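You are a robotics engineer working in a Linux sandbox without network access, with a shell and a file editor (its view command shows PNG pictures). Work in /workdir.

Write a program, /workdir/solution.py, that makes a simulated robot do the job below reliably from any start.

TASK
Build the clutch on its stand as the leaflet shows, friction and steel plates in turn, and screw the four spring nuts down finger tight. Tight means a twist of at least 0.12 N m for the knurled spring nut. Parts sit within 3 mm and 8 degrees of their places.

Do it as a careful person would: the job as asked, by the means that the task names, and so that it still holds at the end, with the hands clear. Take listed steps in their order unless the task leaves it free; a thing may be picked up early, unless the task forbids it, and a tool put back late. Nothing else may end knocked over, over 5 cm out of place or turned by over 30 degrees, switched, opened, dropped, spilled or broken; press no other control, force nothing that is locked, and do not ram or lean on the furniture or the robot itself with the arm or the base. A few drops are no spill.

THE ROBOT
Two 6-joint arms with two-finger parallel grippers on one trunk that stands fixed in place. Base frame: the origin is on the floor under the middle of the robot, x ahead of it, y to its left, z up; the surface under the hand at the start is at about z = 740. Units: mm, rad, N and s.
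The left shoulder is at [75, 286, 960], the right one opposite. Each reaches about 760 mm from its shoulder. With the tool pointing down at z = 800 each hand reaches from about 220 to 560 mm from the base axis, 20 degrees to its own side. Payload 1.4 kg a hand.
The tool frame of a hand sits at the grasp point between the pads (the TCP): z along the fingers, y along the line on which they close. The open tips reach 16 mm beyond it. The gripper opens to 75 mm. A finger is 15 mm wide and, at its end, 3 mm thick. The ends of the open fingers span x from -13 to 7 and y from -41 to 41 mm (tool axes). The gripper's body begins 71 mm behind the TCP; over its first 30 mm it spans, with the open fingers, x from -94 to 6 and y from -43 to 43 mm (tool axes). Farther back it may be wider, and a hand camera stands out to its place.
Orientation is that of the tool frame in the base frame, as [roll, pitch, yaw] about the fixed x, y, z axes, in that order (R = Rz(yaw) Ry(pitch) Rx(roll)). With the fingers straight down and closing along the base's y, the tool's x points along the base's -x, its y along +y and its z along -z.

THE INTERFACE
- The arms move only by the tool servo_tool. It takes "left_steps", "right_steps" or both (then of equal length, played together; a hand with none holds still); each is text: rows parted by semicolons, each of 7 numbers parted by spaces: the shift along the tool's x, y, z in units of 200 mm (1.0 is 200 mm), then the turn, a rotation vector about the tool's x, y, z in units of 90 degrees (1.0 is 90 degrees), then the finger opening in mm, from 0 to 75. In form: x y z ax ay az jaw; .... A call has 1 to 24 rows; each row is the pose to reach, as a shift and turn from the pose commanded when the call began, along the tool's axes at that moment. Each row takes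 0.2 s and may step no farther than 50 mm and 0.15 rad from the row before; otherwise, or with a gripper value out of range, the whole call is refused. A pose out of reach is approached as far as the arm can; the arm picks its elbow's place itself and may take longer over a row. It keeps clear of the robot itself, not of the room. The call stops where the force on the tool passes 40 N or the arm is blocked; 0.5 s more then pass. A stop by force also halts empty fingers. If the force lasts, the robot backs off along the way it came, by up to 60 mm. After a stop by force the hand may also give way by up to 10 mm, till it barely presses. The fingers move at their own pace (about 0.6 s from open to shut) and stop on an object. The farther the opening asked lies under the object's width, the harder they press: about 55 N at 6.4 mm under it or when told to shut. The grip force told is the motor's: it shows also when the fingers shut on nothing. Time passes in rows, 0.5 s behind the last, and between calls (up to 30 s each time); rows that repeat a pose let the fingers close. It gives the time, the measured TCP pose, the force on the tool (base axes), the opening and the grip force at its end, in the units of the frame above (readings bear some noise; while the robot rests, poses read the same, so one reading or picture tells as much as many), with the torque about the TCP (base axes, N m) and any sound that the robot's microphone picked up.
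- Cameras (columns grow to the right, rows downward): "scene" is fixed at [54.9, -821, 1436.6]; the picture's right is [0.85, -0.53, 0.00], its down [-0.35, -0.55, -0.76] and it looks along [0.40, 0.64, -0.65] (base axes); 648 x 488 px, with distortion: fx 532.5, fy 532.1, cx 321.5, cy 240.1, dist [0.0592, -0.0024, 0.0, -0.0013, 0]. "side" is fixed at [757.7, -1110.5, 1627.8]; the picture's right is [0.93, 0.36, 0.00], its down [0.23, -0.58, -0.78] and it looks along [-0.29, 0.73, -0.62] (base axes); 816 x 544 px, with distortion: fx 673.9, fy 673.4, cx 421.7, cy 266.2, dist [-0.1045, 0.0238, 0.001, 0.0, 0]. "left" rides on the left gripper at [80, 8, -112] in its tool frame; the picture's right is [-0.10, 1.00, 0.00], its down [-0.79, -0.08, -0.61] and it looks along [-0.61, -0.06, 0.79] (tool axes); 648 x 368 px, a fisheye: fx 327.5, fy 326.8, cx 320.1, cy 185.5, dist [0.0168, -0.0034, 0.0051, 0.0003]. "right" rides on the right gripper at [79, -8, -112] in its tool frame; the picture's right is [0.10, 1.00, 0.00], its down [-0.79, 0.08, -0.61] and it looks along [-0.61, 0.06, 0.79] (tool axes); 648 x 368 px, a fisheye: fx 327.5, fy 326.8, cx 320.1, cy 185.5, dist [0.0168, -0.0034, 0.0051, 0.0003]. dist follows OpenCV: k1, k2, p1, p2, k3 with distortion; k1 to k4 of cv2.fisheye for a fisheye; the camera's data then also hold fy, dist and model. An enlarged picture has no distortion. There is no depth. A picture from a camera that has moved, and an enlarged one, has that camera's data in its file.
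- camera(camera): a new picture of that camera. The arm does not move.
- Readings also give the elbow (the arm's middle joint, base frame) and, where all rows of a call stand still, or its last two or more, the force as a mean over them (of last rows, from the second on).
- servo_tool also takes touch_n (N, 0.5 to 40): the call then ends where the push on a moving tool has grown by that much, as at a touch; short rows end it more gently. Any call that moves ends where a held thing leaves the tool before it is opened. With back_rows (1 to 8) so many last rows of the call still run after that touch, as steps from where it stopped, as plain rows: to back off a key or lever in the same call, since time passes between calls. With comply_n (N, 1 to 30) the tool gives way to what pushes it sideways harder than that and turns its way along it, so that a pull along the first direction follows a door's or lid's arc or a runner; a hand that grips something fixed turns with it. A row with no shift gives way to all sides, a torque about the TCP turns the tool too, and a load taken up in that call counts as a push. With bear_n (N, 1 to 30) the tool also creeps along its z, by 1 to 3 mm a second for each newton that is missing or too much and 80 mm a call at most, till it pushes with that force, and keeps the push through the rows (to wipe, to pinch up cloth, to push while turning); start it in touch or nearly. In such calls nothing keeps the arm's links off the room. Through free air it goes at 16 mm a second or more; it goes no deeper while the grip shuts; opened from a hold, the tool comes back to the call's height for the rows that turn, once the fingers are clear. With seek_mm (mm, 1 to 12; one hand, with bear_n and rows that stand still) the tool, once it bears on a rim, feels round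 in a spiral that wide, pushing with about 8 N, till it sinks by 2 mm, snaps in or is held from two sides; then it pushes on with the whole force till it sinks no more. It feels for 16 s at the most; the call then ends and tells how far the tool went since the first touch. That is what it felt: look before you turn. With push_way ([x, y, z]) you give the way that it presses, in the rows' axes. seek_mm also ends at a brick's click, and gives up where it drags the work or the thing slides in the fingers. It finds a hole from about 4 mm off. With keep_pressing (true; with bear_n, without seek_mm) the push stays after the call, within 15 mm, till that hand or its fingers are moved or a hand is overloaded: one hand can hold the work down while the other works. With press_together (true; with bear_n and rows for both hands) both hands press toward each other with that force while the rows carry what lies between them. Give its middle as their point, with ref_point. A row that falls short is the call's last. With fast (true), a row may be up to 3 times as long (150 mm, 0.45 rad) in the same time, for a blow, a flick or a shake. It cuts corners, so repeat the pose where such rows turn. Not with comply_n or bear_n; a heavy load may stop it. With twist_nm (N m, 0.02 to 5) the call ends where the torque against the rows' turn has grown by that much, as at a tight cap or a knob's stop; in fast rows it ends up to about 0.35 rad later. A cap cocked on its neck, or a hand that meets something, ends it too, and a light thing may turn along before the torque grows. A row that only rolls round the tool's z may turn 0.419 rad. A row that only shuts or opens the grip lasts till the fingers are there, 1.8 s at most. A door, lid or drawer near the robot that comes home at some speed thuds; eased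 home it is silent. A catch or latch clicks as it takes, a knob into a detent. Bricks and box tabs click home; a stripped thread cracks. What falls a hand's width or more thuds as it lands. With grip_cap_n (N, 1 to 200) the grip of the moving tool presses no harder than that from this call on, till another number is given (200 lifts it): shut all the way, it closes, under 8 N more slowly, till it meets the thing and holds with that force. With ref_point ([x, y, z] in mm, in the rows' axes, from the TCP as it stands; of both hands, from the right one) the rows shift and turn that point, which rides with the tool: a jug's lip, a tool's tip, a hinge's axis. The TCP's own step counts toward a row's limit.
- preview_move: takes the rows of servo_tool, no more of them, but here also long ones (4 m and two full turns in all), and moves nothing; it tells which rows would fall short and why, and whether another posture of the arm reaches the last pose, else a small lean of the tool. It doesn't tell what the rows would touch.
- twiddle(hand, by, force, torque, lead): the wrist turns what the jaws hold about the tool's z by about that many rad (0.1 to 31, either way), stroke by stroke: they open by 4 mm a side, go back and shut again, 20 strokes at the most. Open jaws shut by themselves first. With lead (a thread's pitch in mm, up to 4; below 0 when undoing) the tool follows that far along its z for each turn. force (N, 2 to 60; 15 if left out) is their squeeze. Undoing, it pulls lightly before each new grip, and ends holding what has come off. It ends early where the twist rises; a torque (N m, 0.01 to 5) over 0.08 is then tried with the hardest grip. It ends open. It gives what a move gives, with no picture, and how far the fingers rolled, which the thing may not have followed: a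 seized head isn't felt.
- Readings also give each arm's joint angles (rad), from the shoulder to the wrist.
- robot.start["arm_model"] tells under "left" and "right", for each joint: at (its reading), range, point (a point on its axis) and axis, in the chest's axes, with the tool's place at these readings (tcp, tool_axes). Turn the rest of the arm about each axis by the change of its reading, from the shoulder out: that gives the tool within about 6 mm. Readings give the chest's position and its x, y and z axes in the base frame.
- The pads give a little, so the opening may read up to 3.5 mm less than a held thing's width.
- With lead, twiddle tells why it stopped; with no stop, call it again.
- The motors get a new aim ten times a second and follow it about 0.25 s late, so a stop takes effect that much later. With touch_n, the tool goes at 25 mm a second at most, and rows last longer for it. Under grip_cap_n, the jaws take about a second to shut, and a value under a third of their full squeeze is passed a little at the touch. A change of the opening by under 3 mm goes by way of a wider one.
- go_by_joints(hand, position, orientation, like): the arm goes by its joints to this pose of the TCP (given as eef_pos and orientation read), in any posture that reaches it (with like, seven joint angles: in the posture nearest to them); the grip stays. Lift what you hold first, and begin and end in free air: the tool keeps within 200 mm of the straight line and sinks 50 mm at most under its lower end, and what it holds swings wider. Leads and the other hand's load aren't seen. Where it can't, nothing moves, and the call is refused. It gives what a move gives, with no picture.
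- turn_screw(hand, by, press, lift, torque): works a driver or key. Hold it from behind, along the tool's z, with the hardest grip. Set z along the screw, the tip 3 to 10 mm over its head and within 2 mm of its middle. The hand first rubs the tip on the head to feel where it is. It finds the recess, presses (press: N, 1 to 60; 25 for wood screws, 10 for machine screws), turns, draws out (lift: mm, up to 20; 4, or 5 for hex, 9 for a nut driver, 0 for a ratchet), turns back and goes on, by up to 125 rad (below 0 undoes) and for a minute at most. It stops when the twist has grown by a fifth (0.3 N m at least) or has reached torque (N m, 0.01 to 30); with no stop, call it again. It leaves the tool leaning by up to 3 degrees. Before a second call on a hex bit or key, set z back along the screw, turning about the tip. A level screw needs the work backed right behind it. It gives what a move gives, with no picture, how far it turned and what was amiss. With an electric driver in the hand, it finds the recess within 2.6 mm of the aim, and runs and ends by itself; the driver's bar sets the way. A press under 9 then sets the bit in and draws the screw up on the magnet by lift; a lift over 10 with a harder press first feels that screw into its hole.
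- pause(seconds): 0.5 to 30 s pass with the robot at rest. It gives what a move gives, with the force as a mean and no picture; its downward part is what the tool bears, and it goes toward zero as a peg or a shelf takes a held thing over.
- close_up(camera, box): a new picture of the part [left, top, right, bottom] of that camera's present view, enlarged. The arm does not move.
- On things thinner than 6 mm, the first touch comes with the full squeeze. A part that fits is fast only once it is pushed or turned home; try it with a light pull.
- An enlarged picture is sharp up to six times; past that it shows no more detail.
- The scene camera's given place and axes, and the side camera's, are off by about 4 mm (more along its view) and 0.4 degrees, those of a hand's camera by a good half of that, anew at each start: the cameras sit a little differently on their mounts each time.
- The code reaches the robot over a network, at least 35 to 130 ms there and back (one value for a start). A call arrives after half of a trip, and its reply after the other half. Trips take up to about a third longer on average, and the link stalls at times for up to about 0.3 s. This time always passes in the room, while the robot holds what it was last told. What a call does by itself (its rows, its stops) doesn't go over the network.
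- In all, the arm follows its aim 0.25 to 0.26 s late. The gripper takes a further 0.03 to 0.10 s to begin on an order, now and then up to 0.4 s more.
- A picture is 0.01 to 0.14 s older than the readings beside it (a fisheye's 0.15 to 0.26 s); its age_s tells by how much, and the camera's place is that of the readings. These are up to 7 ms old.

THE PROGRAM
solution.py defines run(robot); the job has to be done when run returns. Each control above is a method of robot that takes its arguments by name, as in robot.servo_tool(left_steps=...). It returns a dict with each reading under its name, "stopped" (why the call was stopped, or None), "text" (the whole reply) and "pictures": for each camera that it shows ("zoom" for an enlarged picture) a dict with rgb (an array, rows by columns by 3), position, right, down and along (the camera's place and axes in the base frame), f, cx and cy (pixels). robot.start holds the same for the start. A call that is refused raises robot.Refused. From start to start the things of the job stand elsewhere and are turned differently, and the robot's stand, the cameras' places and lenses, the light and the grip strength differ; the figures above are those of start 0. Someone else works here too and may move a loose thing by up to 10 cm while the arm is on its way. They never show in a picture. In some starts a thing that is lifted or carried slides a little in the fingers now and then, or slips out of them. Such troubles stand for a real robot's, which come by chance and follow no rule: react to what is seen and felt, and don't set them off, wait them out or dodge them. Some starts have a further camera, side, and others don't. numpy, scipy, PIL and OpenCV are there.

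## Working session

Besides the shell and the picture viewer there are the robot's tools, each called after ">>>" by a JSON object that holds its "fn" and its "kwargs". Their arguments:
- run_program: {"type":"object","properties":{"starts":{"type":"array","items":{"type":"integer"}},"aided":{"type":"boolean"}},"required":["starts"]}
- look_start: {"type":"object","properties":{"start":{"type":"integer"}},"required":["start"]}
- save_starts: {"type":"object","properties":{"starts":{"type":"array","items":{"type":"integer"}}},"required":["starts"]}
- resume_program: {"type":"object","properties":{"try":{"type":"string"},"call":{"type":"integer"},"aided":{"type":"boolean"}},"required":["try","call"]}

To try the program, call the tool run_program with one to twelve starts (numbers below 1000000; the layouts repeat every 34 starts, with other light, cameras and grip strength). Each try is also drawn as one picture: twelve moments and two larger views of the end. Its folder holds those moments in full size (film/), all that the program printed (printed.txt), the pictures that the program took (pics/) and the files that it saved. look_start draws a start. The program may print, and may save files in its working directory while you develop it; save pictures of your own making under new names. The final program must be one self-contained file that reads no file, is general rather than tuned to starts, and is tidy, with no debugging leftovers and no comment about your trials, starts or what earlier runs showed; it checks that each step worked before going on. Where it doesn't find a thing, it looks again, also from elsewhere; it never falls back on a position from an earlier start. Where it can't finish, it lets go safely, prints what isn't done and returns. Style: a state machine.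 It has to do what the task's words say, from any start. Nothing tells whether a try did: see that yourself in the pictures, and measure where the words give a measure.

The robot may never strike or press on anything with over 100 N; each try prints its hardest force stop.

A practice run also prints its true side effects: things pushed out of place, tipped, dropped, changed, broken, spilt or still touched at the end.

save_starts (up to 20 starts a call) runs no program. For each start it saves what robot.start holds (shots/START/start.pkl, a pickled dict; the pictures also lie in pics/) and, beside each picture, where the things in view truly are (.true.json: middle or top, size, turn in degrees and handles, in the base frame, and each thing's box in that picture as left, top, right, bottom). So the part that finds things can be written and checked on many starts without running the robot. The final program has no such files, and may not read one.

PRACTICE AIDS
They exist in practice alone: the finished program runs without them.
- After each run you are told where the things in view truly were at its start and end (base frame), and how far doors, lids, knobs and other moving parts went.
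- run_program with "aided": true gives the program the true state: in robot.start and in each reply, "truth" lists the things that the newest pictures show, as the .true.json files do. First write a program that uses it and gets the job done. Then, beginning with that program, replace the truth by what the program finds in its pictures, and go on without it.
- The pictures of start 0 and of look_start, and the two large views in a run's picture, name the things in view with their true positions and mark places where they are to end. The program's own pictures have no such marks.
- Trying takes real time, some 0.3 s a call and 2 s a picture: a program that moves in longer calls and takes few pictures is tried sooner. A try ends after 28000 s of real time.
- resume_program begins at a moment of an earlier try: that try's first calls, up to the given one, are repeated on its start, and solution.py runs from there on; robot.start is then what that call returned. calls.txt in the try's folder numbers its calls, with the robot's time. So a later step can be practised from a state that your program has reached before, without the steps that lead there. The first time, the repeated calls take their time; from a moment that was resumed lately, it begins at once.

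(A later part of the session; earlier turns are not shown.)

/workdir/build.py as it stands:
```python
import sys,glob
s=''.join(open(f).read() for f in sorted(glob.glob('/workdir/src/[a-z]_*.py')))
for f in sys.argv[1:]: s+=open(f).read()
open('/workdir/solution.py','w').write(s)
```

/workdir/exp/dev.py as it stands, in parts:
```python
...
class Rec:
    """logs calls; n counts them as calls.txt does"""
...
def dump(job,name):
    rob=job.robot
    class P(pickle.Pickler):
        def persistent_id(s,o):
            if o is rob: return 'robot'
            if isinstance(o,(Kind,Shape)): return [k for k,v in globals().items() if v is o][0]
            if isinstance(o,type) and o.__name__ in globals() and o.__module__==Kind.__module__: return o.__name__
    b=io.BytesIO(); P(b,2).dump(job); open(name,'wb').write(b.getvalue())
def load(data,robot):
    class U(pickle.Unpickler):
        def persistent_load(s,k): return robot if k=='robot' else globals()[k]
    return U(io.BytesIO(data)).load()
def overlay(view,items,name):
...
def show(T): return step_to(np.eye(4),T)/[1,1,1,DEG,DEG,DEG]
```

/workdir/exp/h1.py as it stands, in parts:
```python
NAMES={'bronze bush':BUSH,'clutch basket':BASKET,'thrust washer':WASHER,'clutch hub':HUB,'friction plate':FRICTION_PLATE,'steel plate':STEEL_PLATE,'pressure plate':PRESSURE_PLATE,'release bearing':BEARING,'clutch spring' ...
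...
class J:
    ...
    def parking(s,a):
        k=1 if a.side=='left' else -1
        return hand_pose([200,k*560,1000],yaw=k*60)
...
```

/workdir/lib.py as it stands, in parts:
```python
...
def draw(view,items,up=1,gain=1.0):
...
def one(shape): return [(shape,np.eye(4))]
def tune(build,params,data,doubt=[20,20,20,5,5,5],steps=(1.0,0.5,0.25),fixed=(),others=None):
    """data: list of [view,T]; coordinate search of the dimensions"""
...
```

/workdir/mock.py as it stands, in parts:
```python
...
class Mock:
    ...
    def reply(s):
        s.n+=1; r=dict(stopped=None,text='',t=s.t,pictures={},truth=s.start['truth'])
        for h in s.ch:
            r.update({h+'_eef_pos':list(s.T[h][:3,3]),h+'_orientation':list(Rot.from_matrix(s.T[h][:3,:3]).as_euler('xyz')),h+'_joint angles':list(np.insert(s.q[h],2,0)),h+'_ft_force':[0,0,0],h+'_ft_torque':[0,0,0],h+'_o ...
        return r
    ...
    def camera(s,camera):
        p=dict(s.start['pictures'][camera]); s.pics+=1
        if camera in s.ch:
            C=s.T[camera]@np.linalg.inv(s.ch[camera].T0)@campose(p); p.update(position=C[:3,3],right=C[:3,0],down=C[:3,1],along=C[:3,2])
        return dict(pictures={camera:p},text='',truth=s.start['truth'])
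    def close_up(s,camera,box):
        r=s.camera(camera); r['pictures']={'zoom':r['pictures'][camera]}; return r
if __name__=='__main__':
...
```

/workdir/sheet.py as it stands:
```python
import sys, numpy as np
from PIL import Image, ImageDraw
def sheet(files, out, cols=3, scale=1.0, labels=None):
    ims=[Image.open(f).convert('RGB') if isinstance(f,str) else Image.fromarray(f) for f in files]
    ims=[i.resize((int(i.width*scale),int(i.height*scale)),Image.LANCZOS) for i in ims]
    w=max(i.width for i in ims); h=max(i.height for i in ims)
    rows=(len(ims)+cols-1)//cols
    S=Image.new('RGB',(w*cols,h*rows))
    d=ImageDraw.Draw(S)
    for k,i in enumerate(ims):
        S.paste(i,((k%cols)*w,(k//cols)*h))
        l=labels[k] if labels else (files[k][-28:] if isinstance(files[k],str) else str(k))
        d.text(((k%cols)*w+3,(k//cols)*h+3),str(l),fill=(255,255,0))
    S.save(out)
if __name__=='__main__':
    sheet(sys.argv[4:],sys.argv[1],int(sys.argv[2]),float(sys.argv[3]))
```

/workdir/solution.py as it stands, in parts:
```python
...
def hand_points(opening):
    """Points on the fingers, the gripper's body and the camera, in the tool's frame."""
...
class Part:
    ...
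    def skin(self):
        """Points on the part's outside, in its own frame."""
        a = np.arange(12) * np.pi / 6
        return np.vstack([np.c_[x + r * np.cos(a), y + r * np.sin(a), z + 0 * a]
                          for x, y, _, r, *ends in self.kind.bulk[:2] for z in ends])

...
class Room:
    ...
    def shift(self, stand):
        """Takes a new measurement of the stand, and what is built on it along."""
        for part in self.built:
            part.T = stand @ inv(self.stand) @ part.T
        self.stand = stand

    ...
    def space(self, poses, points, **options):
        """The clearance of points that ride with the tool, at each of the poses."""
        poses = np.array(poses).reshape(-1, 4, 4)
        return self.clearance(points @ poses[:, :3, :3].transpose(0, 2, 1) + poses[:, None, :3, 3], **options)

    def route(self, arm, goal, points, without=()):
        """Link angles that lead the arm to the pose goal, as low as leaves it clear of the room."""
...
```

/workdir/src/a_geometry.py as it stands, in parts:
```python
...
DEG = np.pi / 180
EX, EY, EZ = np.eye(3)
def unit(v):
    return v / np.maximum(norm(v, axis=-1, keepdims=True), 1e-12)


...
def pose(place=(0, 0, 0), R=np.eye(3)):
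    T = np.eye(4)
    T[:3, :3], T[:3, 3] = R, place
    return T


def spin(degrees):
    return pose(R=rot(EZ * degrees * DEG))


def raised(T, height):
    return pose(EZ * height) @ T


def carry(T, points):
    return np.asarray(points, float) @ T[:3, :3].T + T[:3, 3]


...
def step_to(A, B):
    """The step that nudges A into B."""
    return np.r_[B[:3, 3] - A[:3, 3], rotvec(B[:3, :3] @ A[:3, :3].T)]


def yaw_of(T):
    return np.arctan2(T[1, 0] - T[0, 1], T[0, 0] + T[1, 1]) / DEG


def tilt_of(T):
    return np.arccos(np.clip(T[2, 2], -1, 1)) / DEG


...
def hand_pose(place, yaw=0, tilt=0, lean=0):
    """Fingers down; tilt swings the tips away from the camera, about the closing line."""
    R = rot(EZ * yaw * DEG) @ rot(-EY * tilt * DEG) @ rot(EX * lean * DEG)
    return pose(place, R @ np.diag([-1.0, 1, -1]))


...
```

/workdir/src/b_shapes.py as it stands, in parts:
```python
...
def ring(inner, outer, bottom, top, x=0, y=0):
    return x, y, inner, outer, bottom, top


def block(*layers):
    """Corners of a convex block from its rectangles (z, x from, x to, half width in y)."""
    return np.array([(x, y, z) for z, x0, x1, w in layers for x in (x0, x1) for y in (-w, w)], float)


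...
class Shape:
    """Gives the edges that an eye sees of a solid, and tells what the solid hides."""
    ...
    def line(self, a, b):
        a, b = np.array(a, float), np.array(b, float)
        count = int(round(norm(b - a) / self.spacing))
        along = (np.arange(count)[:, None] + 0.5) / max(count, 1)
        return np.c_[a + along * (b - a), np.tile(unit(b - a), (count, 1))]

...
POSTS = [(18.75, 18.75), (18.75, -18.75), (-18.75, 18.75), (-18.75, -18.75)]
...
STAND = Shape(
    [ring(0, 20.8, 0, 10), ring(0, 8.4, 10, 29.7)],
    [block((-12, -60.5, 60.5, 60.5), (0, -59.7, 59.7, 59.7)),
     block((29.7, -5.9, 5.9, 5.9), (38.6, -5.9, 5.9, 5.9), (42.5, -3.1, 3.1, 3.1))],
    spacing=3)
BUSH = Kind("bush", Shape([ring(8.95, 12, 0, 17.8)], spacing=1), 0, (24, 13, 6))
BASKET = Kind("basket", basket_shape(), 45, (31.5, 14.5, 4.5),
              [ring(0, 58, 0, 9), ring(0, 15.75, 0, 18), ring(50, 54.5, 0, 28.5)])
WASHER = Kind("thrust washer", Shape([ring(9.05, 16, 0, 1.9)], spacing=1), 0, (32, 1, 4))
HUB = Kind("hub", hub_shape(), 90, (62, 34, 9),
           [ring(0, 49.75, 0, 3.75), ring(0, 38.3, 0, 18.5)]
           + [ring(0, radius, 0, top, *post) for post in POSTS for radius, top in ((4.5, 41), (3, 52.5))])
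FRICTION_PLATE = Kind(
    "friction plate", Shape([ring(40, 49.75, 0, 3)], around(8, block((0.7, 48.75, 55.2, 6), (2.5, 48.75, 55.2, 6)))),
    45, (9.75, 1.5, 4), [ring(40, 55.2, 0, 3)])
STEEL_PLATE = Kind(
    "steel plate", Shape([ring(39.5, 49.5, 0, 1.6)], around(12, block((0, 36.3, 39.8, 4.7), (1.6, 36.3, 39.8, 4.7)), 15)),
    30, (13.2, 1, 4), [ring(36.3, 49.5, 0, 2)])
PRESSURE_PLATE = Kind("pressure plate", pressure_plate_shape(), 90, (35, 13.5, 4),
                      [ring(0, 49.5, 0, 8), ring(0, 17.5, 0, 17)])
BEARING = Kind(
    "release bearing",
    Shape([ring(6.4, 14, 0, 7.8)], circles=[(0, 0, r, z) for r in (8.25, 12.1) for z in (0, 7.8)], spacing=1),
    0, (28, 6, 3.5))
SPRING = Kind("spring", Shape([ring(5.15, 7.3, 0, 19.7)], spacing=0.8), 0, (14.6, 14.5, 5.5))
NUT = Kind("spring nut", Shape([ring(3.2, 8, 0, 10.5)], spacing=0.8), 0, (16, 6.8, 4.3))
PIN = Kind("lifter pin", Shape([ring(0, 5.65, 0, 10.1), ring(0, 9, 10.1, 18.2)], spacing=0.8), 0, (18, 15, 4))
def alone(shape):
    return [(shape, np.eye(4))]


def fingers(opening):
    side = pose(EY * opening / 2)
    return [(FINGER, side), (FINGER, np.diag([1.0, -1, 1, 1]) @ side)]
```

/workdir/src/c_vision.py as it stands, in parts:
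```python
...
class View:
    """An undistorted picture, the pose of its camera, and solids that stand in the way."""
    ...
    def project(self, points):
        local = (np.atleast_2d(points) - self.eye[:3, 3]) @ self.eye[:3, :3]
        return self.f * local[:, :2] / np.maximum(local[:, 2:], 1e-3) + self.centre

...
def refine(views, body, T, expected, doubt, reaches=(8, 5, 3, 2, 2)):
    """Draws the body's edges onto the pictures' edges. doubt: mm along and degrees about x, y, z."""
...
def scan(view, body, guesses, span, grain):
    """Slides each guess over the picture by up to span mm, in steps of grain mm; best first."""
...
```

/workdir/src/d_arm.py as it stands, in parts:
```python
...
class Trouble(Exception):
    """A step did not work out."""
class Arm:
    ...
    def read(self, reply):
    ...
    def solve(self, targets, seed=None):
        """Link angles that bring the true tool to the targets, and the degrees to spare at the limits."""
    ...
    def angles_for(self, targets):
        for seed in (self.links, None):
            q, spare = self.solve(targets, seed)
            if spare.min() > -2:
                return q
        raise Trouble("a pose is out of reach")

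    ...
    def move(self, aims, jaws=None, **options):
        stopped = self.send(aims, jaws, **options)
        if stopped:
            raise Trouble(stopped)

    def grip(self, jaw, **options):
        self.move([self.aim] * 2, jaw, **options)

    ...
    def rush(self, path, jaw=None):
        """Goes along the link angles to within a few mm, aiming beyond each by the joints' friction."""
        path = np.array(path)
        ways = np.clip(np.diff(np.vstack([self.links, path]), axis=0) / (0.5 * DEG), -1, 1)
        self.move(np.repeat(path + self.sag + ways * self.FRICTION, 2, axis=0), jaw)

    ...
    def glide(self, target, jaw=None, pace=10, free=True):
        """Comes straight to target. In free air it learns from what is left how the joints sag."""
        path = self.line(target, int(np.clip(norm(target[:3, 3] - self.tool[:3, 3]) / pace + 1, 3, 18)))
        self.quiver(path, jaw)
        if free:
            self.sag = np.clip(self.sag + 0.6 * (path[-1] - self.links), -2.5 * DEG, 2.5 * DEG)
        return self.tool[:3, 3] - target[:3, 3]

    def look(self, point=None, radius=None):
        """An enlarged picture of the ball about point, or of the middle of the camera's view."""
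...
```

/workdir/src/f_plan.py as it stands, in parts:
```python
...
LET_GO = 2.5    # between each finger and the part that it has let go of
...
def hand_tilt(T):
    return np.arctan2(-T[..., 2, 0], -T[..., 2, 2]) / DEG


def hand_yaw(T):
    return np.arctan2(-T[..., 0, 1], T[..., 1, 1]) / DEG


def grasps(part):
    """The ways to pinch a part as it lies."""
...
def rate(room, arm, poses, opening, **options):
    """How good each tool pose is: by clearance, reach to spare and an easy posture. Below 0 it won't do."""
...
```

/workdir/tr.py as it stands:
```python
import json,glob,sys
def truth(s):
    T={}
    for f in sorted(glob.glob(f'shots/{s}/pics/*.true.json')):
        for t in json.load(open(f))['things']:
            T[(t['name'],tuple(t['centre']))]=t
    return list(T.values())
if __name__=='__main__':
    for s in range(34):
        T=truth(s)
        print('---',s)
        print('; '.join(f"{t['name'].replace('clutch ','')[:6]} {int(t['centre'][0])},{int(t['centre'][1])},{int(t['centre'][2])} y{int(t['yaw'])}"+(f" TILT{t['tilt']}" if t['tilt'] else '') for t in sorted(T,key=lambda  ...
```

```bash
cd /workdir && cat > exp/h2.py <<'E'


# kind, seat, entry, release
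STEPS=[(BUSH,10,42.5,10),(BASKET,10,42.5,10),(WASHER,28,42.5,32.5),(HUB,19,42.5,19),(FRICTION_PLATE,22.75,44,42),(STEEL_PLATE,25.75,44,42.5),(FRICTION_PLATE,27.5,44,42),(STEEL_PLATE,30.5,44,42.5),(FRICTION_PLATE,32.3,44,42),(PRESSURE_PLATE,35.3,71.3,57),(BEARING,47.5,53,51)]+[(SPRING,42.3,71.3,44)]*4
class K(J):
    def pic(s,v,items,tag):
        s.k+=1; name='%03d_%s'%(s.k,tag.replace(' ','')); overlay(v,items,name)
        pickle.dump(dict(rgb=s.robot.last['pictures']['zoom']['rgb'],f=v.f,cx=v.centre[0],cy=v.centre[1],eye=v.eye,tool=s.arm.tool,opening=s.arm.opening,Ts=[T for _,T in items],built=[(p.kind.name,p.T) for p in s.room.built],stand=s.room.stand,truth=s.robot.truth),open(name+'.pk','wb'))
    def points(s,jaw=None):
        P=hand_points(s.arm.opening if jaw is None else max(jaw,s.arm.opening))
        return P if s.held is None else np.vstack([P,carry(s.hold,s.held.skin())])
    def go(s,goal,jaw=None): s.arm.rush(s.room.route(s.arm,goal,s.points(jaw)),jaw)
    def use(s,arm):
        if arm is not s.arm: s.go(s.parking(s.arm)); s.arm=arm
    def first(s,poses,jaw=None,need=8):
        ok=(s.arm.solve(poses)[1]>0)&(s.room.space(poses,s.points(jaw))>need)
        if not ok.any(): raise Trouble('no vantage')
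        return poses[ok.argmax()]
    def vantage(s,tool,d,jaw=None):
        return s.first([pose(unit(EZ*(1-k)-tool[:3,2]*k)*d*m)@tool for m in (1,1.3,1.6) for k in (.6,.9,.3,0)],jaw)
    def mate(s,kind):
        b={p.kind:p for p in s.room.built}
        return b.get({FRICTION_PLATE:BASKET,STEEL_PLATE:HUB,PRESSURE_PLATE:HUB,SPRING:HUB,NUT:HUB,BEARING:PRESSURE_PLATE,PIN:BEARING,BASKET:BUSH}.get(kind))
    def seat(s,step):
        kind,z=STEPS[step][:2]; m=s.mate(kind); S=s.room.stand
        T=inv(S)@m.T if m else np.eye(4)
        T=S@pose([*T[:2,3],z])@spin(yaw_of(T))
        if kind in(SPRING,NUT): T=T@pose([*POSTS[sum(p.kind is kind for p in s.room.built)],0])
        return T
    def places(s,arm,step,hold,width):
        kind,z,entry,release=STEPS[step]
        turns=np.arange(0,360,15 if kind in(BASKET,) else kind.period or 15)
        tools=np.array([raised(s.seat(step),release-z)@spin(a)@inv(hold) for a in turns])
        r=rate(s.room,arm,tools,width+2*LET_GO)
        r[arm.solve([raised(T,entry-release+10) for T in tools])[1]<0]=-10
        return turns[r.argmax()],r.max()
    def plan(s,step):
        kind=STEPS[step][0]; best=(0,)
        for part in [p for p in s.room.loose if p.kind is kind]:
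            G=grasps(part)
            for arm in (s.R,s.L):
                r=rate(s.room,arm,[part.T@g.local for g in G],G[0].opening)
                for i in np.argsort(-r)[:25]:
                    if r[i]<=max(0,best[0]): break
                    turn,rp=s.places(arm,step,inv(G[i].local),G[i].width)
                    sc=min(r[i],rp+2)-(arm is not s.arm) if rp>0 else 0
                    if sc>best[0]: best=(sc,arm,part,G[i])
        if len(best)==1: raise Trouble('no plan')
        return best[1:]
    def assembly(s):
        S=s.room.stand
        return alone(STAND)+[(p.kind.shape,inv(S)@p.T) for p in s.room.built]
    def measure(s,part,tag,doubt,span=12,turns=(0,),others=()):
        k=part.kind; v=s.arm.look(part.middle,k.radius+span+4); v.blockers+=list(others); b=alone(k.shape)
        c=scan(v,b,[part.T@spin(a) for a in turns],span,1 if k.large else .5)[0]
        f=refine([v],b,c.T,part.T,doubt,(10,6,4,3,2,2))
        s.pic(v,[(b,f.T)],tag+k.name); print('  %s m=%.2f'%(tag,f.match),step_to(part.T,f.T)/[1,1,1,DEG,DEG,DEG]); return f
    def pick(s,arm,part,g):
        s.use(arm); k=part.kind; tool=part.T@g.local
        print('%d %s %s yaw %.0f tilt %.0f'%(s.step,k.name,arm.side,hand_yaw(tool),hand_tilt(tool)),'call',s.robot.n)
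        V=s.vantage(tool,75 if k.large else 45,g.opening); s.go(V,g.opening); arm.glide(V)
        f=s.measure(part,'see',[10,10,2.5,1,1,10],15,(-6,0,6) if k.period else (0,))
        part.T=pose(f.T[:3,3])@spin(yaw_of(f.T)); tool=part.T@g.local
        e1=arm.glide(raised(tool,k.height-k.pinch+k.reach+5)); e2=arm.glide(tool,pace=5,free=False); f0=arm.force
        arm.grip(max(0,g.width-8)); at=arm.tool
        print('  down',e1,e2,'shut',arm.tool[:3,3]-tool[:3,3],arm.opening,arm.squeeze)
        s.room.loose.remove(part); s.held=part; s.hold=inv(at)@part.T; s.width=g.width
        arm.glide(s.first([pose([-d*np.cos(hand_yaw(tool)*DEG),-d*np.sin(hand_yaw(tool)*DEG),30])@tool for d in (0,10,20)],need=-5))
        s.inhand()
    def inhand(s):
        part=s.held; part.T=s.arm.tool@s.hold
        f=s.measure(part,'hand',[2,2,2,3,3,4],4); s.hold=inv(s.arm.tool)@f.T
    def site(s,tag='site'):
        S=s.room.stand; v=s.arm.look(S[:3,3]+EZ*25,85)
        if s.held: v.blockers.append((s.held.kind.shape,s.arm.tool@s.hold))
        b=s.assembly(); c=scan(v,b,[S],8,1)[0]; f=refine([v],b,c.T,S,[5,5,5,1,1,1])
        s.pic(v,[(b,f.T)],tag); print('  %s m=%.2f'%(tag,f.match),step_to(S,f.T)/[1,1,1,DEG,DEG,DEG]); s.room.shift(f.T); return v
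    def place(s):
        arm=s.arm; part=s.held; k,z,entry,release=STEPS[s.step]
        turn,r=s.places(arm,s.step,s.hold,s.width)
        at=lambda h: raised(s.seat(s.step),h-z)@spin(turn)@inv(s.hold)
        top=max([42.5]+[p.T[2,3]-s.room.stand[2,3]+p.kind.height for p in s.room.built])
        H=at(top+14); print('  place r=%.1f yaw %.0f tilt %.0f'%(r,hand_yaw(H),hand_tilt(H)),'call',s.robot.n)
        if k in(BASKET,HUB,PRESSURE_PLATE): H=s.first([pose(-H[:3,2]*b)@H@pose([0,d,0]) for b in (0,20,40) for d in (115,-115)])
        s.go(H); arm.glide(H); s.inhand(); s.site()
        e1=arm.glide(at(entry+5)); e2=arm.glide(at(release),pace=4,free=False)
        print('  down',e1,e2,arm.force)
        arm.grip(s.width+2*LET_GO); s.held=None
        tool=arm.tool; arm.glide(raised(tool,min(top+5,entry)-release+12)); part.T=s.seat(s.step)@spin(turn)
        V=s.vantage(raised(tool,10),70); s.go(V)
        s.room.built.append(part); v=s.site('after'); s.room.built.pop()
        v.blockers+=[(sh,s.room.stand@T) for sh,T in s.assembly()]
        f=refine([v],alone(k.shape),part.T,part.T,[2,2,4,3,3,4]); s.pic(v,[(alone(k.shape),f.T)],'built'+k.name)
        print('  built m=%.2f n=%d'%(f.match,f.count),show(inv(s.room.stand)@f.T),[ (t['centre'],t['yaw'],t['tilt']) for t in s.robot.truth if NAMES[t['name']] is k and norm(np.array(t['centre'][:2])-s.room.stand[:2,3])<60])
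        if k.period: part.T=part.T@spin(yaw_of(inv(part.T)@f.T))
        s.room.built.append(part); s.step+=1
def resume(robot,path,cls=K):
    robot=Rec(robot); j=load(open(path,'rb').read(),robot); j.__class__=cls; robot.n=j.__dict__.get('n',26); j.__dict__.setdefault('held',None); return j
def save(j): j.n=j.robot.n; dump(j,'s%d.pkl'%j.n)
def run(robot):
    j=resume(robot,'/workdir/runs/012_start0/state.pkl')
    while j.step<5:
        j.pick(*j.plan(j.step)); j.place(); save(j)
E
python3 build.py exp/dev.py exp/h1.py exp/h2.py && tail -3 runs/012_start0/calls.txt | cut -c1-200; python3 - <<'E'
s=open('/workdir/mock.py').read()
s=s.replace("r=s.camera(camera); r['pictures']={'zoom':r['pictures'][camera]}; return r","r=s.camera(camera); r['pictures']={'zoom':r['pictures'][camera]}; return r")
E
python3 mock.py 0 2>&1 | tail -30
```

```text
24 33.1 s close_up
25 35.4 s servo_tool
26 35.4 s close_up
MOCK: unreachable right [338.  -93.9 931.2]
MOCK: unreachable right [334.7 -89.1 914.1]
  down [-172.2  -73.8   52.5] [-142.5  -69.7   61. ] shut [-142.5  -69.7   61. ] 16.0 0
MOCK: unreachable right [337.8 -95.1 907.9]
MOCK: unreachable right [320.6 -96.5 935.9]
MOCK: unreachable right [304.9 -97.7 966. ]
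MOCK: unreachable right [ 319.3 -101.2  966.4]
MOCK: unreachable right [317.7 -96.4 952.3]
MOCK: unreachable right [ 332.7 -100.1  953.2]
MOCK: unreachable right [330.6 -95.  938.6]
MOCK: unreachable right [346.1 -99.  940. ]
MOCK: unreachable right [343.4 -93.7 925. ]
MOCK: unreachable right [359.4 -98.  926.8]
MOCK: unreachable right [356.1 -92.4 911.3]
Traceback (most recent call last):
  File "/workdir/mock.py", line 46, in <module>
    runpy.run_path('/workdir/solution.py')['run'](m); print('mock ok',m.t,m.n,m.pics)
    ~~~~~~~~~~~~~~~~~~~~~~~~~~~~~~~~~~~~~~~~~~~~~^^^
  File "/workdir/solution.py", line 1007, in run
    j.pick(*j.plan(j.step)); j.place(); save(j)
    ~~~~~~^^^^^^^^^^^^^^^^^
  File "/workdir/solution.py", line 973, in pick
    s.inhand()
    ~~~~~~~~^^
  File "/workdir/solution.py", line 976, in inhand
    f=s.measure(part,'hand',[2,2,2,3,3,4],4); s.hold=inv(s.arm.tool)@f.T
  File "/workdir/solution.py", line 959, in measure
    c=scan(v,b,[part.T@spin(a) for a in turns],span,1 if k.large else .5)[0]
      ~~~~~~~~~~~~~~~~~~~~~~~~~~~~~~~~~~~~~~~~~~~~~~~~~~~~~~~~~~~~~~~~~~~^^^
IndexError: list index out of range
```

>>> {"fn": "resume_program", "kwargs": {"try": "012_start0", "call": 26, "aided": true}}

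```text
start 0: the program crashed; ended at 79 s after 27 calls; force stops 0; side effects: none; picture: runs/013_start0/film.png
truly, at the start (base frame, mm): bronze bush middle [540.0, -20.0, 759.0], turned -179.0 degrees; clutch basket middle [357.0, 105.0, 764.0], turned -90.0 degrees; thrust washer middle [313.0, 2.0, 758.0], turned -90.0 degrees; clutch hub middle [295.0, -331.0, 776.0], turned 158.0 degrees; friction plate middle [513.0, 105.0, 758.0], turned -90.0 degrees; steel plate middle [513.0, -470.0, 758.0], turned -90.0 degrees; friction plate middle [513.0, 250.0, 758.0], turned -90.0 degrees; steel plate middle [357.0, -470.0, 758.0], turned -90.0 degrees; friction plate middle [357.0, 250.0, 758.0], turned -90.0 degrees; pressure plate middle [542.0, -334.0, 759.0], turned 31.0 degrees; release bearing middle [247.0, -58.0, 744.0], turned 67.0 degrees; clutch spring middle [240.0, 56.0, 750.0], turned -15.0 degrees; clutch spring middle [434.0, -346.0, 760.0], turned -107.0 degrees; clutch spring middle [416.0, -311.0, 760.0], turned -122.0 degrees; clutch spring middle [437.0, -245.0, 760.0], turned 157.0 degrees; lifter pin middle [418.0, -388.0, 760.0], turned 16.0 degrees
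truly, at the end (base frame, mm): bronze bush middle [500.0, -109.0, 785.0], turned 171.0 degrees; clutch basket middle [418.0, 32.0, 770.0], turned -111.0 degrees; thrust washer middle [313.0, 2.0, 758.0], turned -90.0 degrees; clutch hub middle [295.0, -331.0, 776.0], turned 158.0 degrees; friction plate middle [513.0, 105.0, 758.0], turned -90.0 degrees; steel plate middle [513.0, -470.0, 758.0], turned -90.0 degrees; friction plate middle [513.0, 250.0, 758.0], turned -90.0 degrees; steel plate middle [357.0, -470.0, 758.0], turned -90.0 degrees; friction plate middle [357.0, 250.0, 758.0], turned -90.0 degrees; pressure plate middle [542.0, -334.0, 759.0], turned 31.0 degrees; release bearing middle [247.0, -58.0, 744.0], turned 67.0 degrees; clutch spring middle [240.0, 56.0, 750.0], turned -15.0 degrees; clutch spring middle [434.0, -346.0, 760.0], turned -107.0 degrees; clutch spring middle [416.0, -311.0, 760.0], turned -122.0 degrees; clutch spring middle [437.0, -245.0, 760.0], turned 157.0 degrees; lifter pin middle [418.0, -388.0, 760.0], turned 16.0 degrees
0 bush right yaw 32 tilt 30 call 26
  see m=0.23 [-2.1  0.4  0.2  0.4 -0.4  4.7]
  down [2.1 1.2 2.6] [0.5 1.9 4.3] shut [1.1 1.9 4.8] 22.8 54.4
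  hand m=0.20 [ 0.4  0.7 -1.4 -1.4  0.1  0.1]
  place r=13.5 yaw 31 tilt 31 call 34
  hand m=0.23 [ 3.3  3.  -2.  -0.6 -0.2 -0. ]
  site m=0.45 [-0.5  1.3  1.1  0.1 -0.1 -0. ]
  down [1.  1.2 1.7] [ 3.9  1.  24.8] [-3.8 -2.4  8.2]
  after m=0.45 [ 0.4 -0.8 -1.1 -0.2  0.  -0.1]
  built m=0.57 n=85 [  0.9   0.7   9.2  -0.9  -0.9 180. ] [([500.0, -109.0, 785.0], 171.0, 0)]
1 basket right yaw 61 tilt 15 call 44
  see m=0.32 [-2.5  1.6  3.4  0.8  0.3 -0. ]
  down [ 0.8 -0.4  2.9] [-0.   0.2  1.8] shut [-0.4  0.5  1.8] 31.0 54.6
  hand m=0.28 [-0.8  0.4 -0.9  1.   0.2  0.1]
  place r=13.6 yaw 30 tilt 14 call 52
  [53] stopped: stopped in row 5 (right hand): the held thing left the tool; the commanded pose is now the measured one
Traceback (most recent call last):
  File "solution.py", line 1007, in run
    j.pick(*j.plan(j.step)); j.place(); save(j)
                             ~~~~~~~^^
  File "solution.py", line 989, in place
    s.go(H); arm.glide(H); s.inhand(); s.site()
    ~~~~^^^
  File "solution.py", line 916, in go
    def go(s,goal,jaw=None): s.arm.rush(s.room.route(s.arm,goal,s.points(jaw)),jaw)
                             ~~~~~~~~~~^^^^^^^^^^^^^^^^^^^^^^^^^^^^^^^^^^^^^^^^^^^^
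  File "solution.py", line 581, in rush
    self.move(np.repeat(path + self.sag + ways * self.FRICTION, 2, axis=0), jaw)
    ~~~~~~~~~^^^^^^^^^^^^^^^^^^^^^^^^^^^^^^^^^^^^^^^^^^^^^^^^^^^^^^^^^^^^^^^^^^^
  File "solution.py", line 567, in move
    raise Trouble(stopped)
<run_path>.Trouble: stopped in row 5 (right hand): the held thing left the tool; the commanded pose is now the measured one
```

```bash
cd /workdir && python3 sheet.py v/a.png 4 0.55 runs/013_start0/*.jpg; cat runs/013_start0/calls.txt | tail -30 | tr '\n' ';'
```

```text
24 33.1 s close_up;25 35.4 s servo_tool;26 35.4 s close_up;27 37.7 s servo_tool;28 39.9 s servo_tool;29 40.0 s close_up;30 42.2 s servo_tool;31 44.5 s servo_tool;32 46.2 s servo_tool;33 48.4 s servo_tool;34 48.4 s close_up;35 50.9 s servo_tool;36 53.1 s servo_tool;37 53.1 s close_up;38 53.2 s close_up;39 55.5 s servo_tool;40 59.1 s servo_tool;41 60.2 s servo_tool;42 62.8 s servo_tool;43 63.8 s servo_tool;44 63.9 s close_up;45 66.0 s servo_tool;46 68.2 s servo_tool;47 68.3 s close_up;48 71.2 s servo_tool;49 74.0 s servo_tool;50 75.2 s servo_tool;51 77.3 s servo_tool;52 77.4 s close_up;53 79.1 s servo_tool;
```

View /workdir/v/a.png

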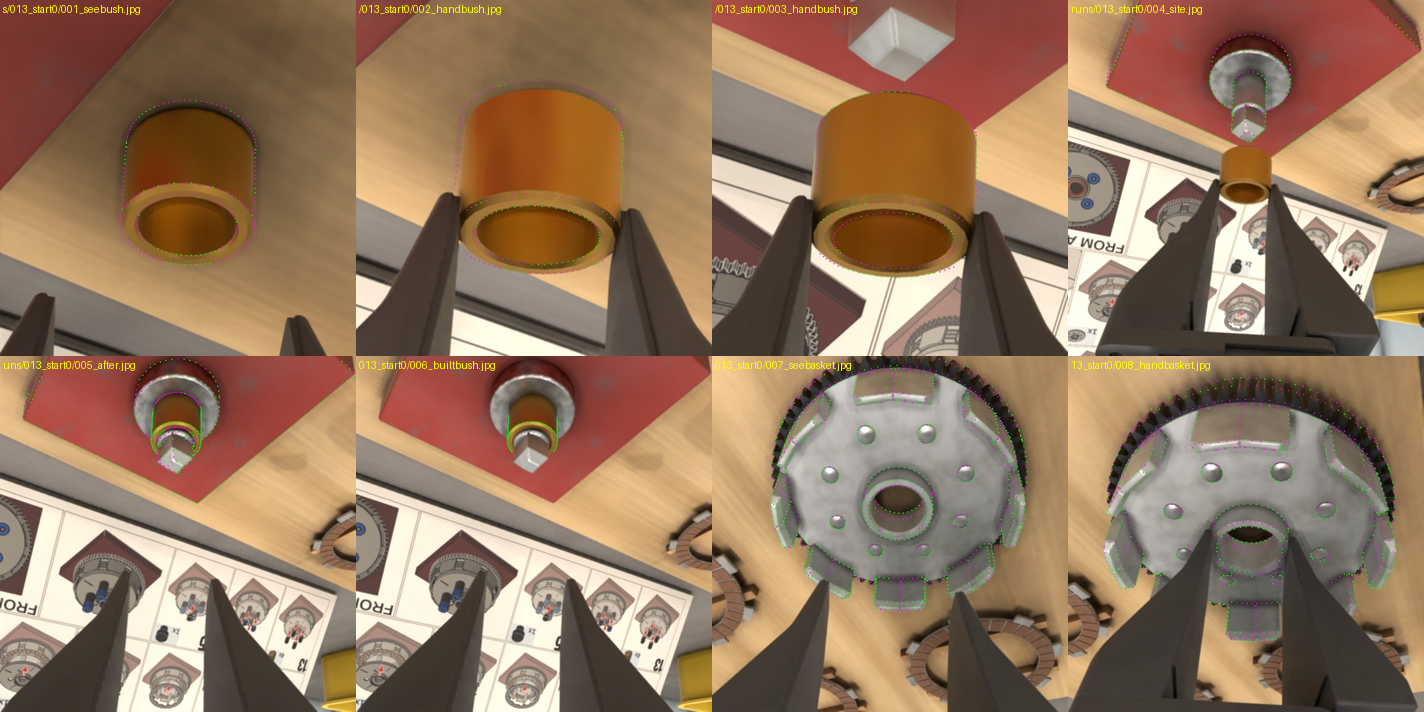

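```bash
cd /workdir && cat > exp/h3.py <<'E'

def run(robot):
    a=Arm(robot,'right'); L=Arm(robot,'left'); L.rush(L.angles_for([hand_pose([200,560,1000],yaw=60)]))
    V={'A':(1.5,[1.5,1.5,1.5,.7,0]),'B':(2,[2,2,1.5,1,.5,0]),'C':(2.6,[2.6,2.2,1.8,1.4,1,.6,0]),'D':(3.4,[3.4,2.8,2.3,1.8,1.4,1,.6,0])}
    out=[]
    for B in (hand_pose([540,-100,880],25,30),hand_pose([330,-330,860],0,10)):
        a.rush(a.angles_for([B]))
        for name,(A,tail) in V.items():
            E=[]
            for d in [(0,0,0),(0,0,-20),(0,0,0),(20,0,0),(0,0,0),(0,20,0),(0,0,0),(0,0,-20),(0,0,0)]:
                T=pose(d)@B; p=a.line(T,3); p=np.vstack([p]+[p[-1]]*len(tail)); sw=np.r_[[A]*3,tail]*(-1)**np.arange(len(p))
                a.move(p+sw[:,None]*a.QUIVER); a.play*=0
                E.append(np.r_[a.tool[:3,3]-T[:3,3],(a.q-p[-1])/DEG]); 
            E=np.array(E)[1:]; out.append(E)
            print(name,E[:,:3].mean(0),'sd',E[:,:3].std(0),'down-up',(E[0]+E[6]-E[1]-E[7])[:3]/4,'x',(E[2]-E[3])[:3]/2,'y',(E[4]-E[5])[:3]/2,'qsd',(100*E[:,3:].std(0)).astype(int))
E
python3 build.py exp/dev.py exp/h3.py && python3 mock.py 0 2>&1 | tail -2
```

```text
D [-0.4 -0.1  0. ] sd [0. 0. 0.] down-up [-0.  0. -0.] x [ 0. -0. -0.] y [ 0. -0.  0.] qsd [0 0 0 0 0 0]
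mock ok 180.4999999999986 75 0
```

>>> {"fn": "run_program", "kwargs": {"starts": [0,5], "aided": true}}

```text
start 0: the program ran to its end; ended at 187 s after 75 calls; force stops 0; side effects: none; picture: runs/014_start0/film.png
truly, at the start (base frame, mm): bronze bush middle [540.0, -20.0, 759.0], turned -179.0 degrees; clutch basket middle [357.0, 105.0, 764.0], turned -90.0 degrees; thrust washer middle [313.0, 2.0, 758.0], turned -90.0 degrees; clutch hub middle [295.0, -331.0, 776.0], turned 158.0 degrees; friction plate middle [513.0, 105.0, 758.0], turned -90.0 degrees; steel plate middle [513.0, -470.0, 758.0], turned -90.0 degrees; friction plate middle [513.0, 250.0, 758.0], turned -90.0 degrees; steel plate middle [357.0, -470.0, 758.0], turned -90.0 degrees; friction plate middle [357.0, 250.0, 758.0], turned -90.0 degrees; pressure plate middle [542.0, -334.0, 759.0], turned 31.0 degrees; release bearing middle [247.0, -58.0, 744.0], turned 67.0 degrees; clutch spring middle [240.0, 56.0, 750.0], turned -15.0 degrees; clutch spring middle [434.0, -346.0, 760.0], turned -107.0 degrees; clutch spring middle [416.0, -311.0, 760.0], turned -122.0 degrees; clutch spring middle [437.0, -245.0, 760.0], turned 157.0 degrees; lifter pin middle [418.0, -388.0, 760.0], turned 16.0 degrees
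truly, at the end (base frame, mm): bronze bush middle [540.0, -20.0, 759.0], turned -179.0 degrees; clutch basket middle [357.0, 105.0, 764.0], turned -90.0 degrees; thrust washer middle [313.0, 2.0, 758.0], turned -90.0 degrees; clutch hub middle [295.0, -331.0, 776.0], turned 158.0 degrees; friction plate middle [513.0, 105.0, 758.0], turned -90.0 degrees; steel plate middle [513.0, -470.0, 758.0], turned -90.0 degrees; friction plate middle [513.0, 250.0, 758.0], turned -90.0 degrees; steel plate middle [357.0, -470.0, 758.0], turned -90.0 degrees; friction plate middle [357.0, 250.0, 758.0], turned -90.0 degrees; pressure plate middle [542.0, -334.0, 759.0], turned 31.0 degrees; release bearing middle [247.0, -58.0, 744.0], turned 67.0 degrees; clutch spring middle [240.0, 56.0, 750.0], turned -15.0 degrees; clutch spring middle [434.0, -346.0, 760.0], turned -107.0 degrees; clutch spring middle [416.0, -311.0, 760.0], turned -122.0 degrees; clutch spring middle [437.0, -245.0, 760.0], turned 157.0 degrees; lifter pin middle [418.0, -388.0, 760.0], turned 16.0 degrees
A [-1.2 -0.9 -1.3] sd [0.6 0.8 1.6] down-up [ 0.  -0.3  1.8] x [-0.5  0.5  1.2] y [-0.9 -1.2  0.9] qsd [ 9 31 30 16  9 10]
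B [-1.7 -0.9 -2.4] sd [1.4 0.8 1.7] down-up [1.  0.8 1.7] x [-0.2 -0.3  1.5] y [-1.1 -0.3  1.4] qsd [ 6 25 44 19 13 10]
C [-0.7 -0.6 -1.8] sd [1.  0.8 1.7] down-up [0.2 0.4 1.5] x [ 1.7  0.8 -0.4] y [ 0.2 -0.7 -1.7] qsd [ 7 27 45 26 10  6]
D [-1.2 -1.1 -1.7] sd [0.9 0.7 1.6] down-up [-0.6  0.2  1.2] x [ 0.7 -0.   0.1] y [1.2 0.4 0.2] qsd [10 25 26 20 11 11]
A [-1.5  0.5 -1.1] sd [0.5 0.4 0.4] down-up [ 0.2 -0.3  0.3] x [-0.1 -0.1 -0.5] y [ 0.  -0.6 -0.2] qsd [ 6 13 17 14  7 13]
B [-1.   0.  -0.8] sd [0.8 0.5 0.6] down-up [ 0.3 -0.5  0.2] x [ 0.3  0.1 -0.3] y [ 0.7 -0.4 -0.1] qsd [ 9 11 17 16  4 13]
C [-1.7 -0.2 -0.8] sd [0.5 0.5 0.6] down-up [ 0.1  0.1 -0.4] x [0.2 0.3 0.1] y [-0.4 -0.4 -0.6] qsd [ 9  9 15 19  6 14]
D [-1.  -0.2 -0.8] sd [0.8 0.3 0.5] down-up [ 0.   0.1 -0.3] x [ 1.  -0.4  0.6] y [-0.4  0.1 -0.4] qsd [ 7 10 16 11  9 15]

start 5: the program ran to its end; ended at 186 s after 75 calls; force stops 0; side effects: none; picture: runs/014_start5/film.png
truly, at the start (base frame, mm): bronze bush middle [387.0, -57.0, 759.0], turned 54.0 degrees; clutch basket middle [307.0, 55.0, 764.0], turned -90.0 degrees; thrust washer middle [263.0, -48.0, 758.0], turned -90.0 degrees; clutch hub middle [307.0, -375.0, 776.0], turned -90.0 degrees; friction plate middle [463.0, 55.0, 758.0], turned -90.0 degrees; steel plate middle [463.0, -520.0, 758.0], turned -90.0 degrees; friction plate middle [463.0, 200.0, 758.0], turned -90.0 degrees; steel plate middle [307.0, -520.0, 758.0], turned -90.0 degrees; friction plate middle [307.0, 200.0, 758.0], turned -90.0 degrees; pressure plate middle [466.0, -395.0, 759.0], turned 171.0 degrees; release bearing middle [222.0, -427.0, 752.0], turned 118.0 degrees; clutch spring middle [210.0, 57.0, 750.0], turned -101.0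 degrees; clutch spring middle [206.0, -336.0, 747.0], turned 91.0 degrees; clutch spring middle [531.0, -75.0, 760.0], turned 51.0 degrees; clutch spring middle [489.0, -252.0, 760.0], turned 117.0 degrees; lifter pin middle [404.0, -287.0, 760.0], turned -121.0 degrees
truly, at the end (base frame, mm): bronze bush middle [387.0, -57.0, 759.0], turned 54.0 degrees; clutch basket middle [307.0, 55.0, 764.0], turned -90.0 degrees; thrust washer middle [263.0, -48.0, 758.0], turned -90.0 degrees; clutch hub middle [307.0, -375.0, 776.0], turned -90.0 degrees; friction plate middle [463.0, 55.0, 758.0], turned -90.0 degrees; steel plate middle [463.0, -520.0, 758.0], turned -90.0 degrees; friction plate middle [463.0, 200.0, 758.0], turned -90.0 degrees; steel plate middle [307.0, -520.0, 758.0], turned -90.0 degrees; friction plate middle [307.0, 200.0, 758.0], turned -90.0 degrees; pressure plate middle [466.0, -395.0, 759.0], turned 171.0 degrees; release bearing middle [222.0, -427.0, 752.0], turned 118.0 degrees; clutch spring middle [210.0, 57.0, 750.0], turned -101.0 degrees; clutch spring middle [206.0, -336.0, 747.0], turned 91.0 degrees; clutch spring middle [531.0, -75.0, 760.0], turned 51.0 degrees; clutch spring middle [489.0, -252.0, 760.0], turned 117.0 degrees; lifter pin middle [404.0, -287.0, 760.0], turned -121.0 degrees
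A [-0.2 -0.2 -1.1] sd [1.1 0.7 2.2] down-up [1.2 0.8 2.9] x [-0.1  0.4  0.6] y [ 0.5 -0.1  1.1] qsd [ 7 21 28 20 10 10]
B [-1.3 -0.2 -2.2] sd [0.6 0.7 2. ] down-up [0.5 0.8 2.2] x [-0.5  0.5  1. ] y [ 0.3 -0.2  1.6] qsd [ 7 20 20 12  7  9]
C [-0.6  0.  -0.2] sd [1.  0.5 1. ] down-up [ 1.  -0.1  0.5] x [0.4 0.6 0.3] y [-1.2  0.2  0.5] qsd [ 7 17 25 19  7  8]
D [-1.3 -1.  -1.1] sd [0.6 0.6 0.9] down-up [0.4 0.3 0.8] x [ 0.3 -0.1  0.6] y [-0.1  0.6 -0.1] qsd [ 7 14 17 12 10 11]
A [-0.4 -0.1 -0.4] sd [0.9 0.4 0.7] down-up [0.4 0.  0.8] x [-1.4 -0.1 -0.1] y [ 0.1 -0.6 -0.1] qsd [ 6 14 20 13  5 13]
B [-0.7 -0.  -0.7] sd [0.4 0.3 0.5] down-up [ 0.  -0.1  0.3] x [-0.2  0.  -0.1] y [-0.  -0.2 -0.3] qsd [ 8  9 13 14  8 21]
C [-0.3 -0.  -0.4] sd [0.5 0.5 0.3] down-up [-0.   0.4 -0.1] x [-0.6  0.1  0.4] y [-0.5 -0.2 -0.3] qsd [ 5 10  8 10 10 15]
D [-0.4 -0.1 -0.5] sd [0.2 0.3 0.3] down-up [0.  0.2 0.1] x [0. 0. 0.] y [0.1 0.2 0.2] qsd [4 4 6 9 8 9]
```

```bash
cd /workdir && python3 - <<'E'
exec(open('lib.py').read())
from tr import truth
print({t['name']:t['size'] for t in truth(0)})
ims=[]
G=pickle.load(open('runs/009_start0/g1.pkl','rb'))
for tag in('bronze bush','thrust washer','release bearing','clutch spring','lifter pin','nut'):
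    ds=[d for d in G['D'] if d['tag']==tag]
    for d in ds[:2]:
        v=View(d['pic'],d['eye']); c=d['c'].copy()
        im=d['pic']['rgb']; ims.append((255*(im[100:548,100:548]/255.)**0.7).astype(np.uint8))
sheet(ims,'v/a.png',4,0.85)
E
```

```text
{'bronze bush': [24.0, 24.0, 18.0], 'clutch basket': [117.0, 117.0, 29.0], 'thrust washer': [32.0, 32.0, 2.0], 'clutch hub': [100.0, 100.0, 53.0], 'friction plate': [110.0, 110.0, 3.0], 'steel plate': [99.0, 99.0, 2.0], 'pressure plate': [99.0, 99.0, 17.0], 'release bearing': [28.0, 28.0, 8.0], 'clutch spring': [15.0, 15.0, 20.0], 'lifter pin': [18.0, 18.0, 20.0]}
```

View /workdir/v/a.png

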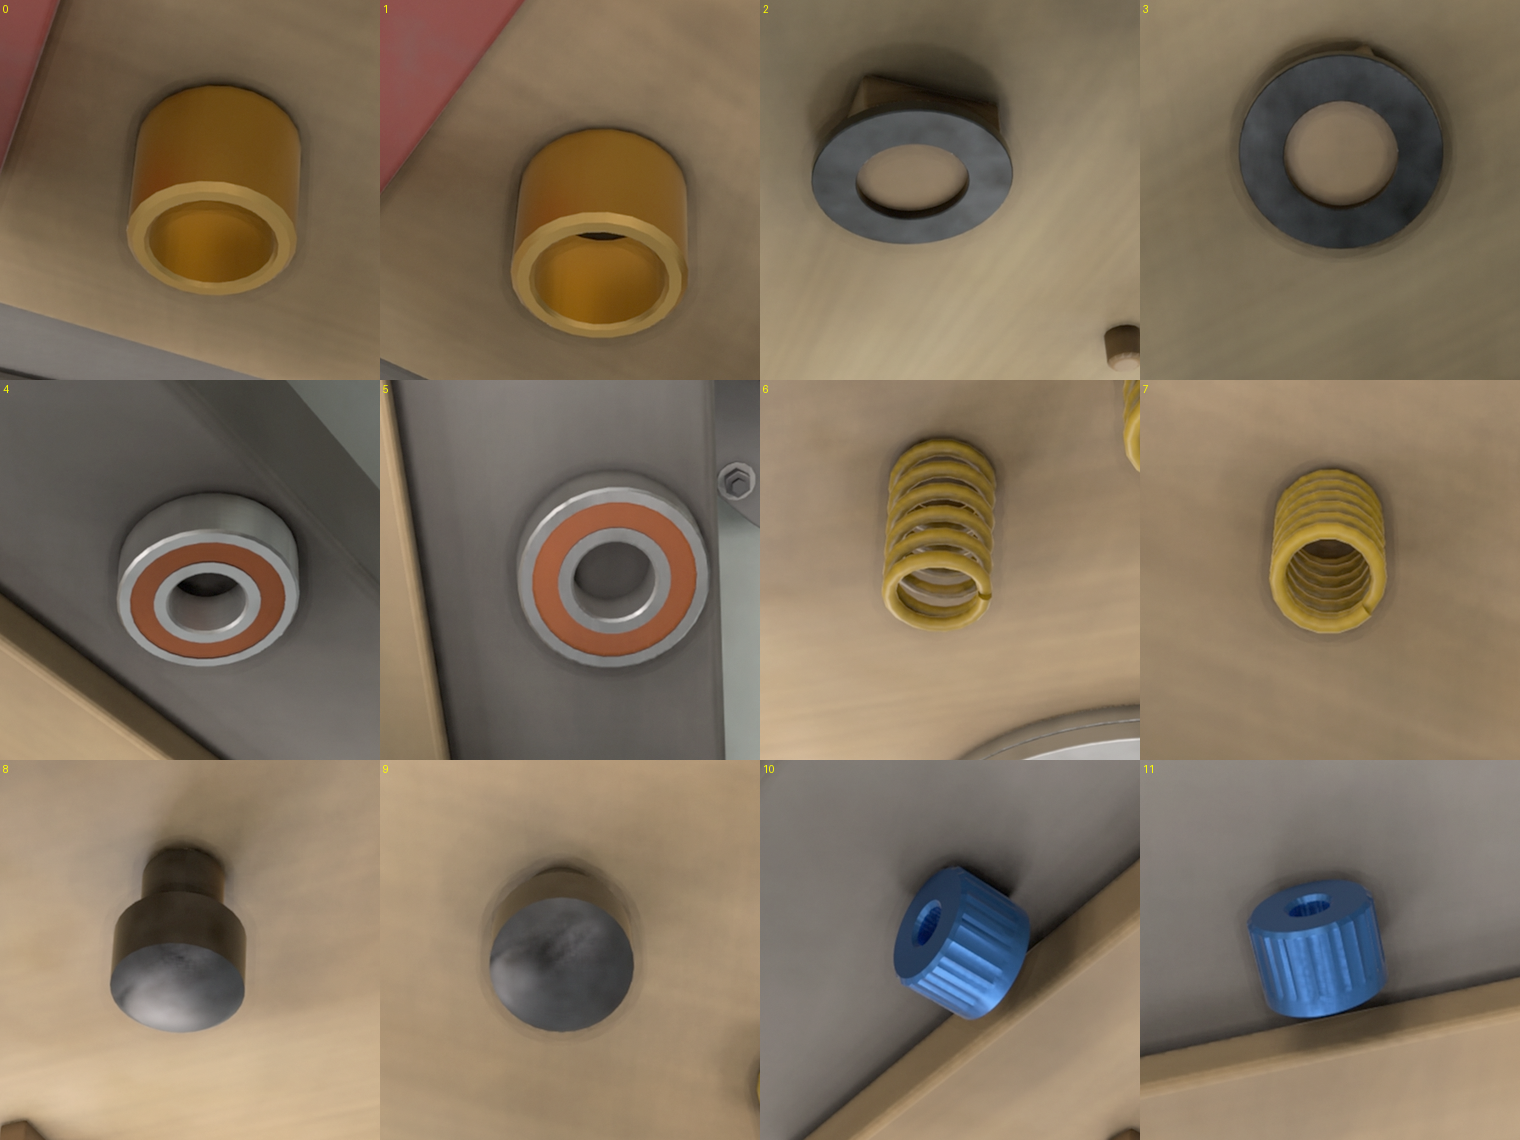

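```bash
cd /workdir && python3 - <<'E'
s=open('src/b_shapes.py').read()
s=s.replace('''def block(*layers):''','''def tube(inner, outer, bottom, top, chamfer, countersink):
    """Two rings that make one with its outer and inner rims broken."""
    low = max(chamfer, countersink)
    return [ring(inner, outer, bottom + low, top - low), ring(inner + countersink, outer - chamfer, bottom, top)]


def block(*layers):''')
open('src/b_shapes.py','w').write(s)
E
cat > exp/c5.py <<'E'
exec(open('lib.py').read())
def bush(ri=8.9,h=18,c=0.6,k=0.7): return Shape(tube(ri,12,0,h,c,k),spacing=1)
def washer(ri=9.0,h=2): return Shape([ring(ri,16,0,h)],spacing=1)
def bearing(ri=6.2,h=8,a=8.25,b=12.1,c=.6,k=.6): return Shape(tube(ri,14,0,h,c,k),circles=[(0,0,r,z) for r in(a,b) for z in(0,h)],spacing=1)
def spring(ri=5.15,h=20,c=.7): return Shape([ring(ri,7.3,c,h-c)],spacing=0.8)
def nut(ri=2.6,h=10.5,c=.6,k=.6): return Shape(tube(ri,8,0,h,c,k),spacing=0.8)
def pin(sr=5.65,sz=10.1,hz=18.2,s0=0.5): return Shape([ring(0,sr,s0,sz),ring(0,9,sz,hz)],spacing=0.8)
B={'bronze bush':(bush,18),'thrust washer':(washer,2),'release bearing':(bearing,8),'clutch spring':(spring,20),'nut':(nut,11),'lifter pin':(pin,20)}
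import inspect
ims=[]
for name,(fn,h) in B.items():
    P={k:v.default for k,v in inspect.signature(fn).parameters.items()}; b=one(fn(**P)); data=[]
    for s in (0,5):
        G=pickle.load(open(f'runs/009_start{s}/g1.pkl','rb'))
        for d in G['D']:
            if d['tag']!=name or (d['t'] and d['t']['tilt']): continue
            v=View(d['pic'],d['eye']); T=pose(d['c']-[0,0,h/2])
            c=scan(v,b,[T],16,.5)[0]; f=refine([v],b,c.T,c.T,[20,20,20,2,2,2],(14,10,6,4,3,2))
            if f.match>0.22: data.append([v,f.T])
    if name=='bronze bush':
        for n in ('001_seebush','002_handbush','003_handbush'):
            d=pickle.load(open(f'runs/013_start0/{n}.pk','rb')); v=View(d,d['eye'],[(sh,d['tool']@T) for sh,T in fingers(d['opening'])])
            c=scan(v,b,d['Ts'],4,.5)[0]; f=refine([v],b,c.T,c.T,[20,20,20,3,3,2],(14,10,6,4,3,2)); data.append([v,f.T])
    print(name,len(data)); P=tune(fn,P,data,[20,20,20,3,3,3],(.4,.2,.1,.1))
    b=one(fn(**P)); print('  z',np.array([x[1][2,3] for x in data]),'tilt',np.array([tilt_of(x[1]) for x in data]))
    for x in data[-2:]:
        u,w=x[0].project(carry(x[1],EZ*h/2))[0].astype(int); im=np.pad(draw(x[0],[(b,x[1])],1,1.3),((200,200),(200,200),(0,0)))
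        ims.append(im[w+10:w+390,u+10:u+390])
sheet(ims,'v/a.png',4,1)
E
time python3 exp/c5.py
```

```text
Traceback (most recent call last):
  File "/workdir/exp/c5.py", line 18, in <module>
    c=scan(v,b,[T],16,.5)[0]; f=refine([v],b,c.T,c.T,[20,20,20,2,2,2],(14,10,6,4,3,2))
      ~~~~~~~~~~~~~~~~~~~^^^
IndexError: list index out of range

real	0m0.657s
user	0m0.556s
sys	0m0.243s
```

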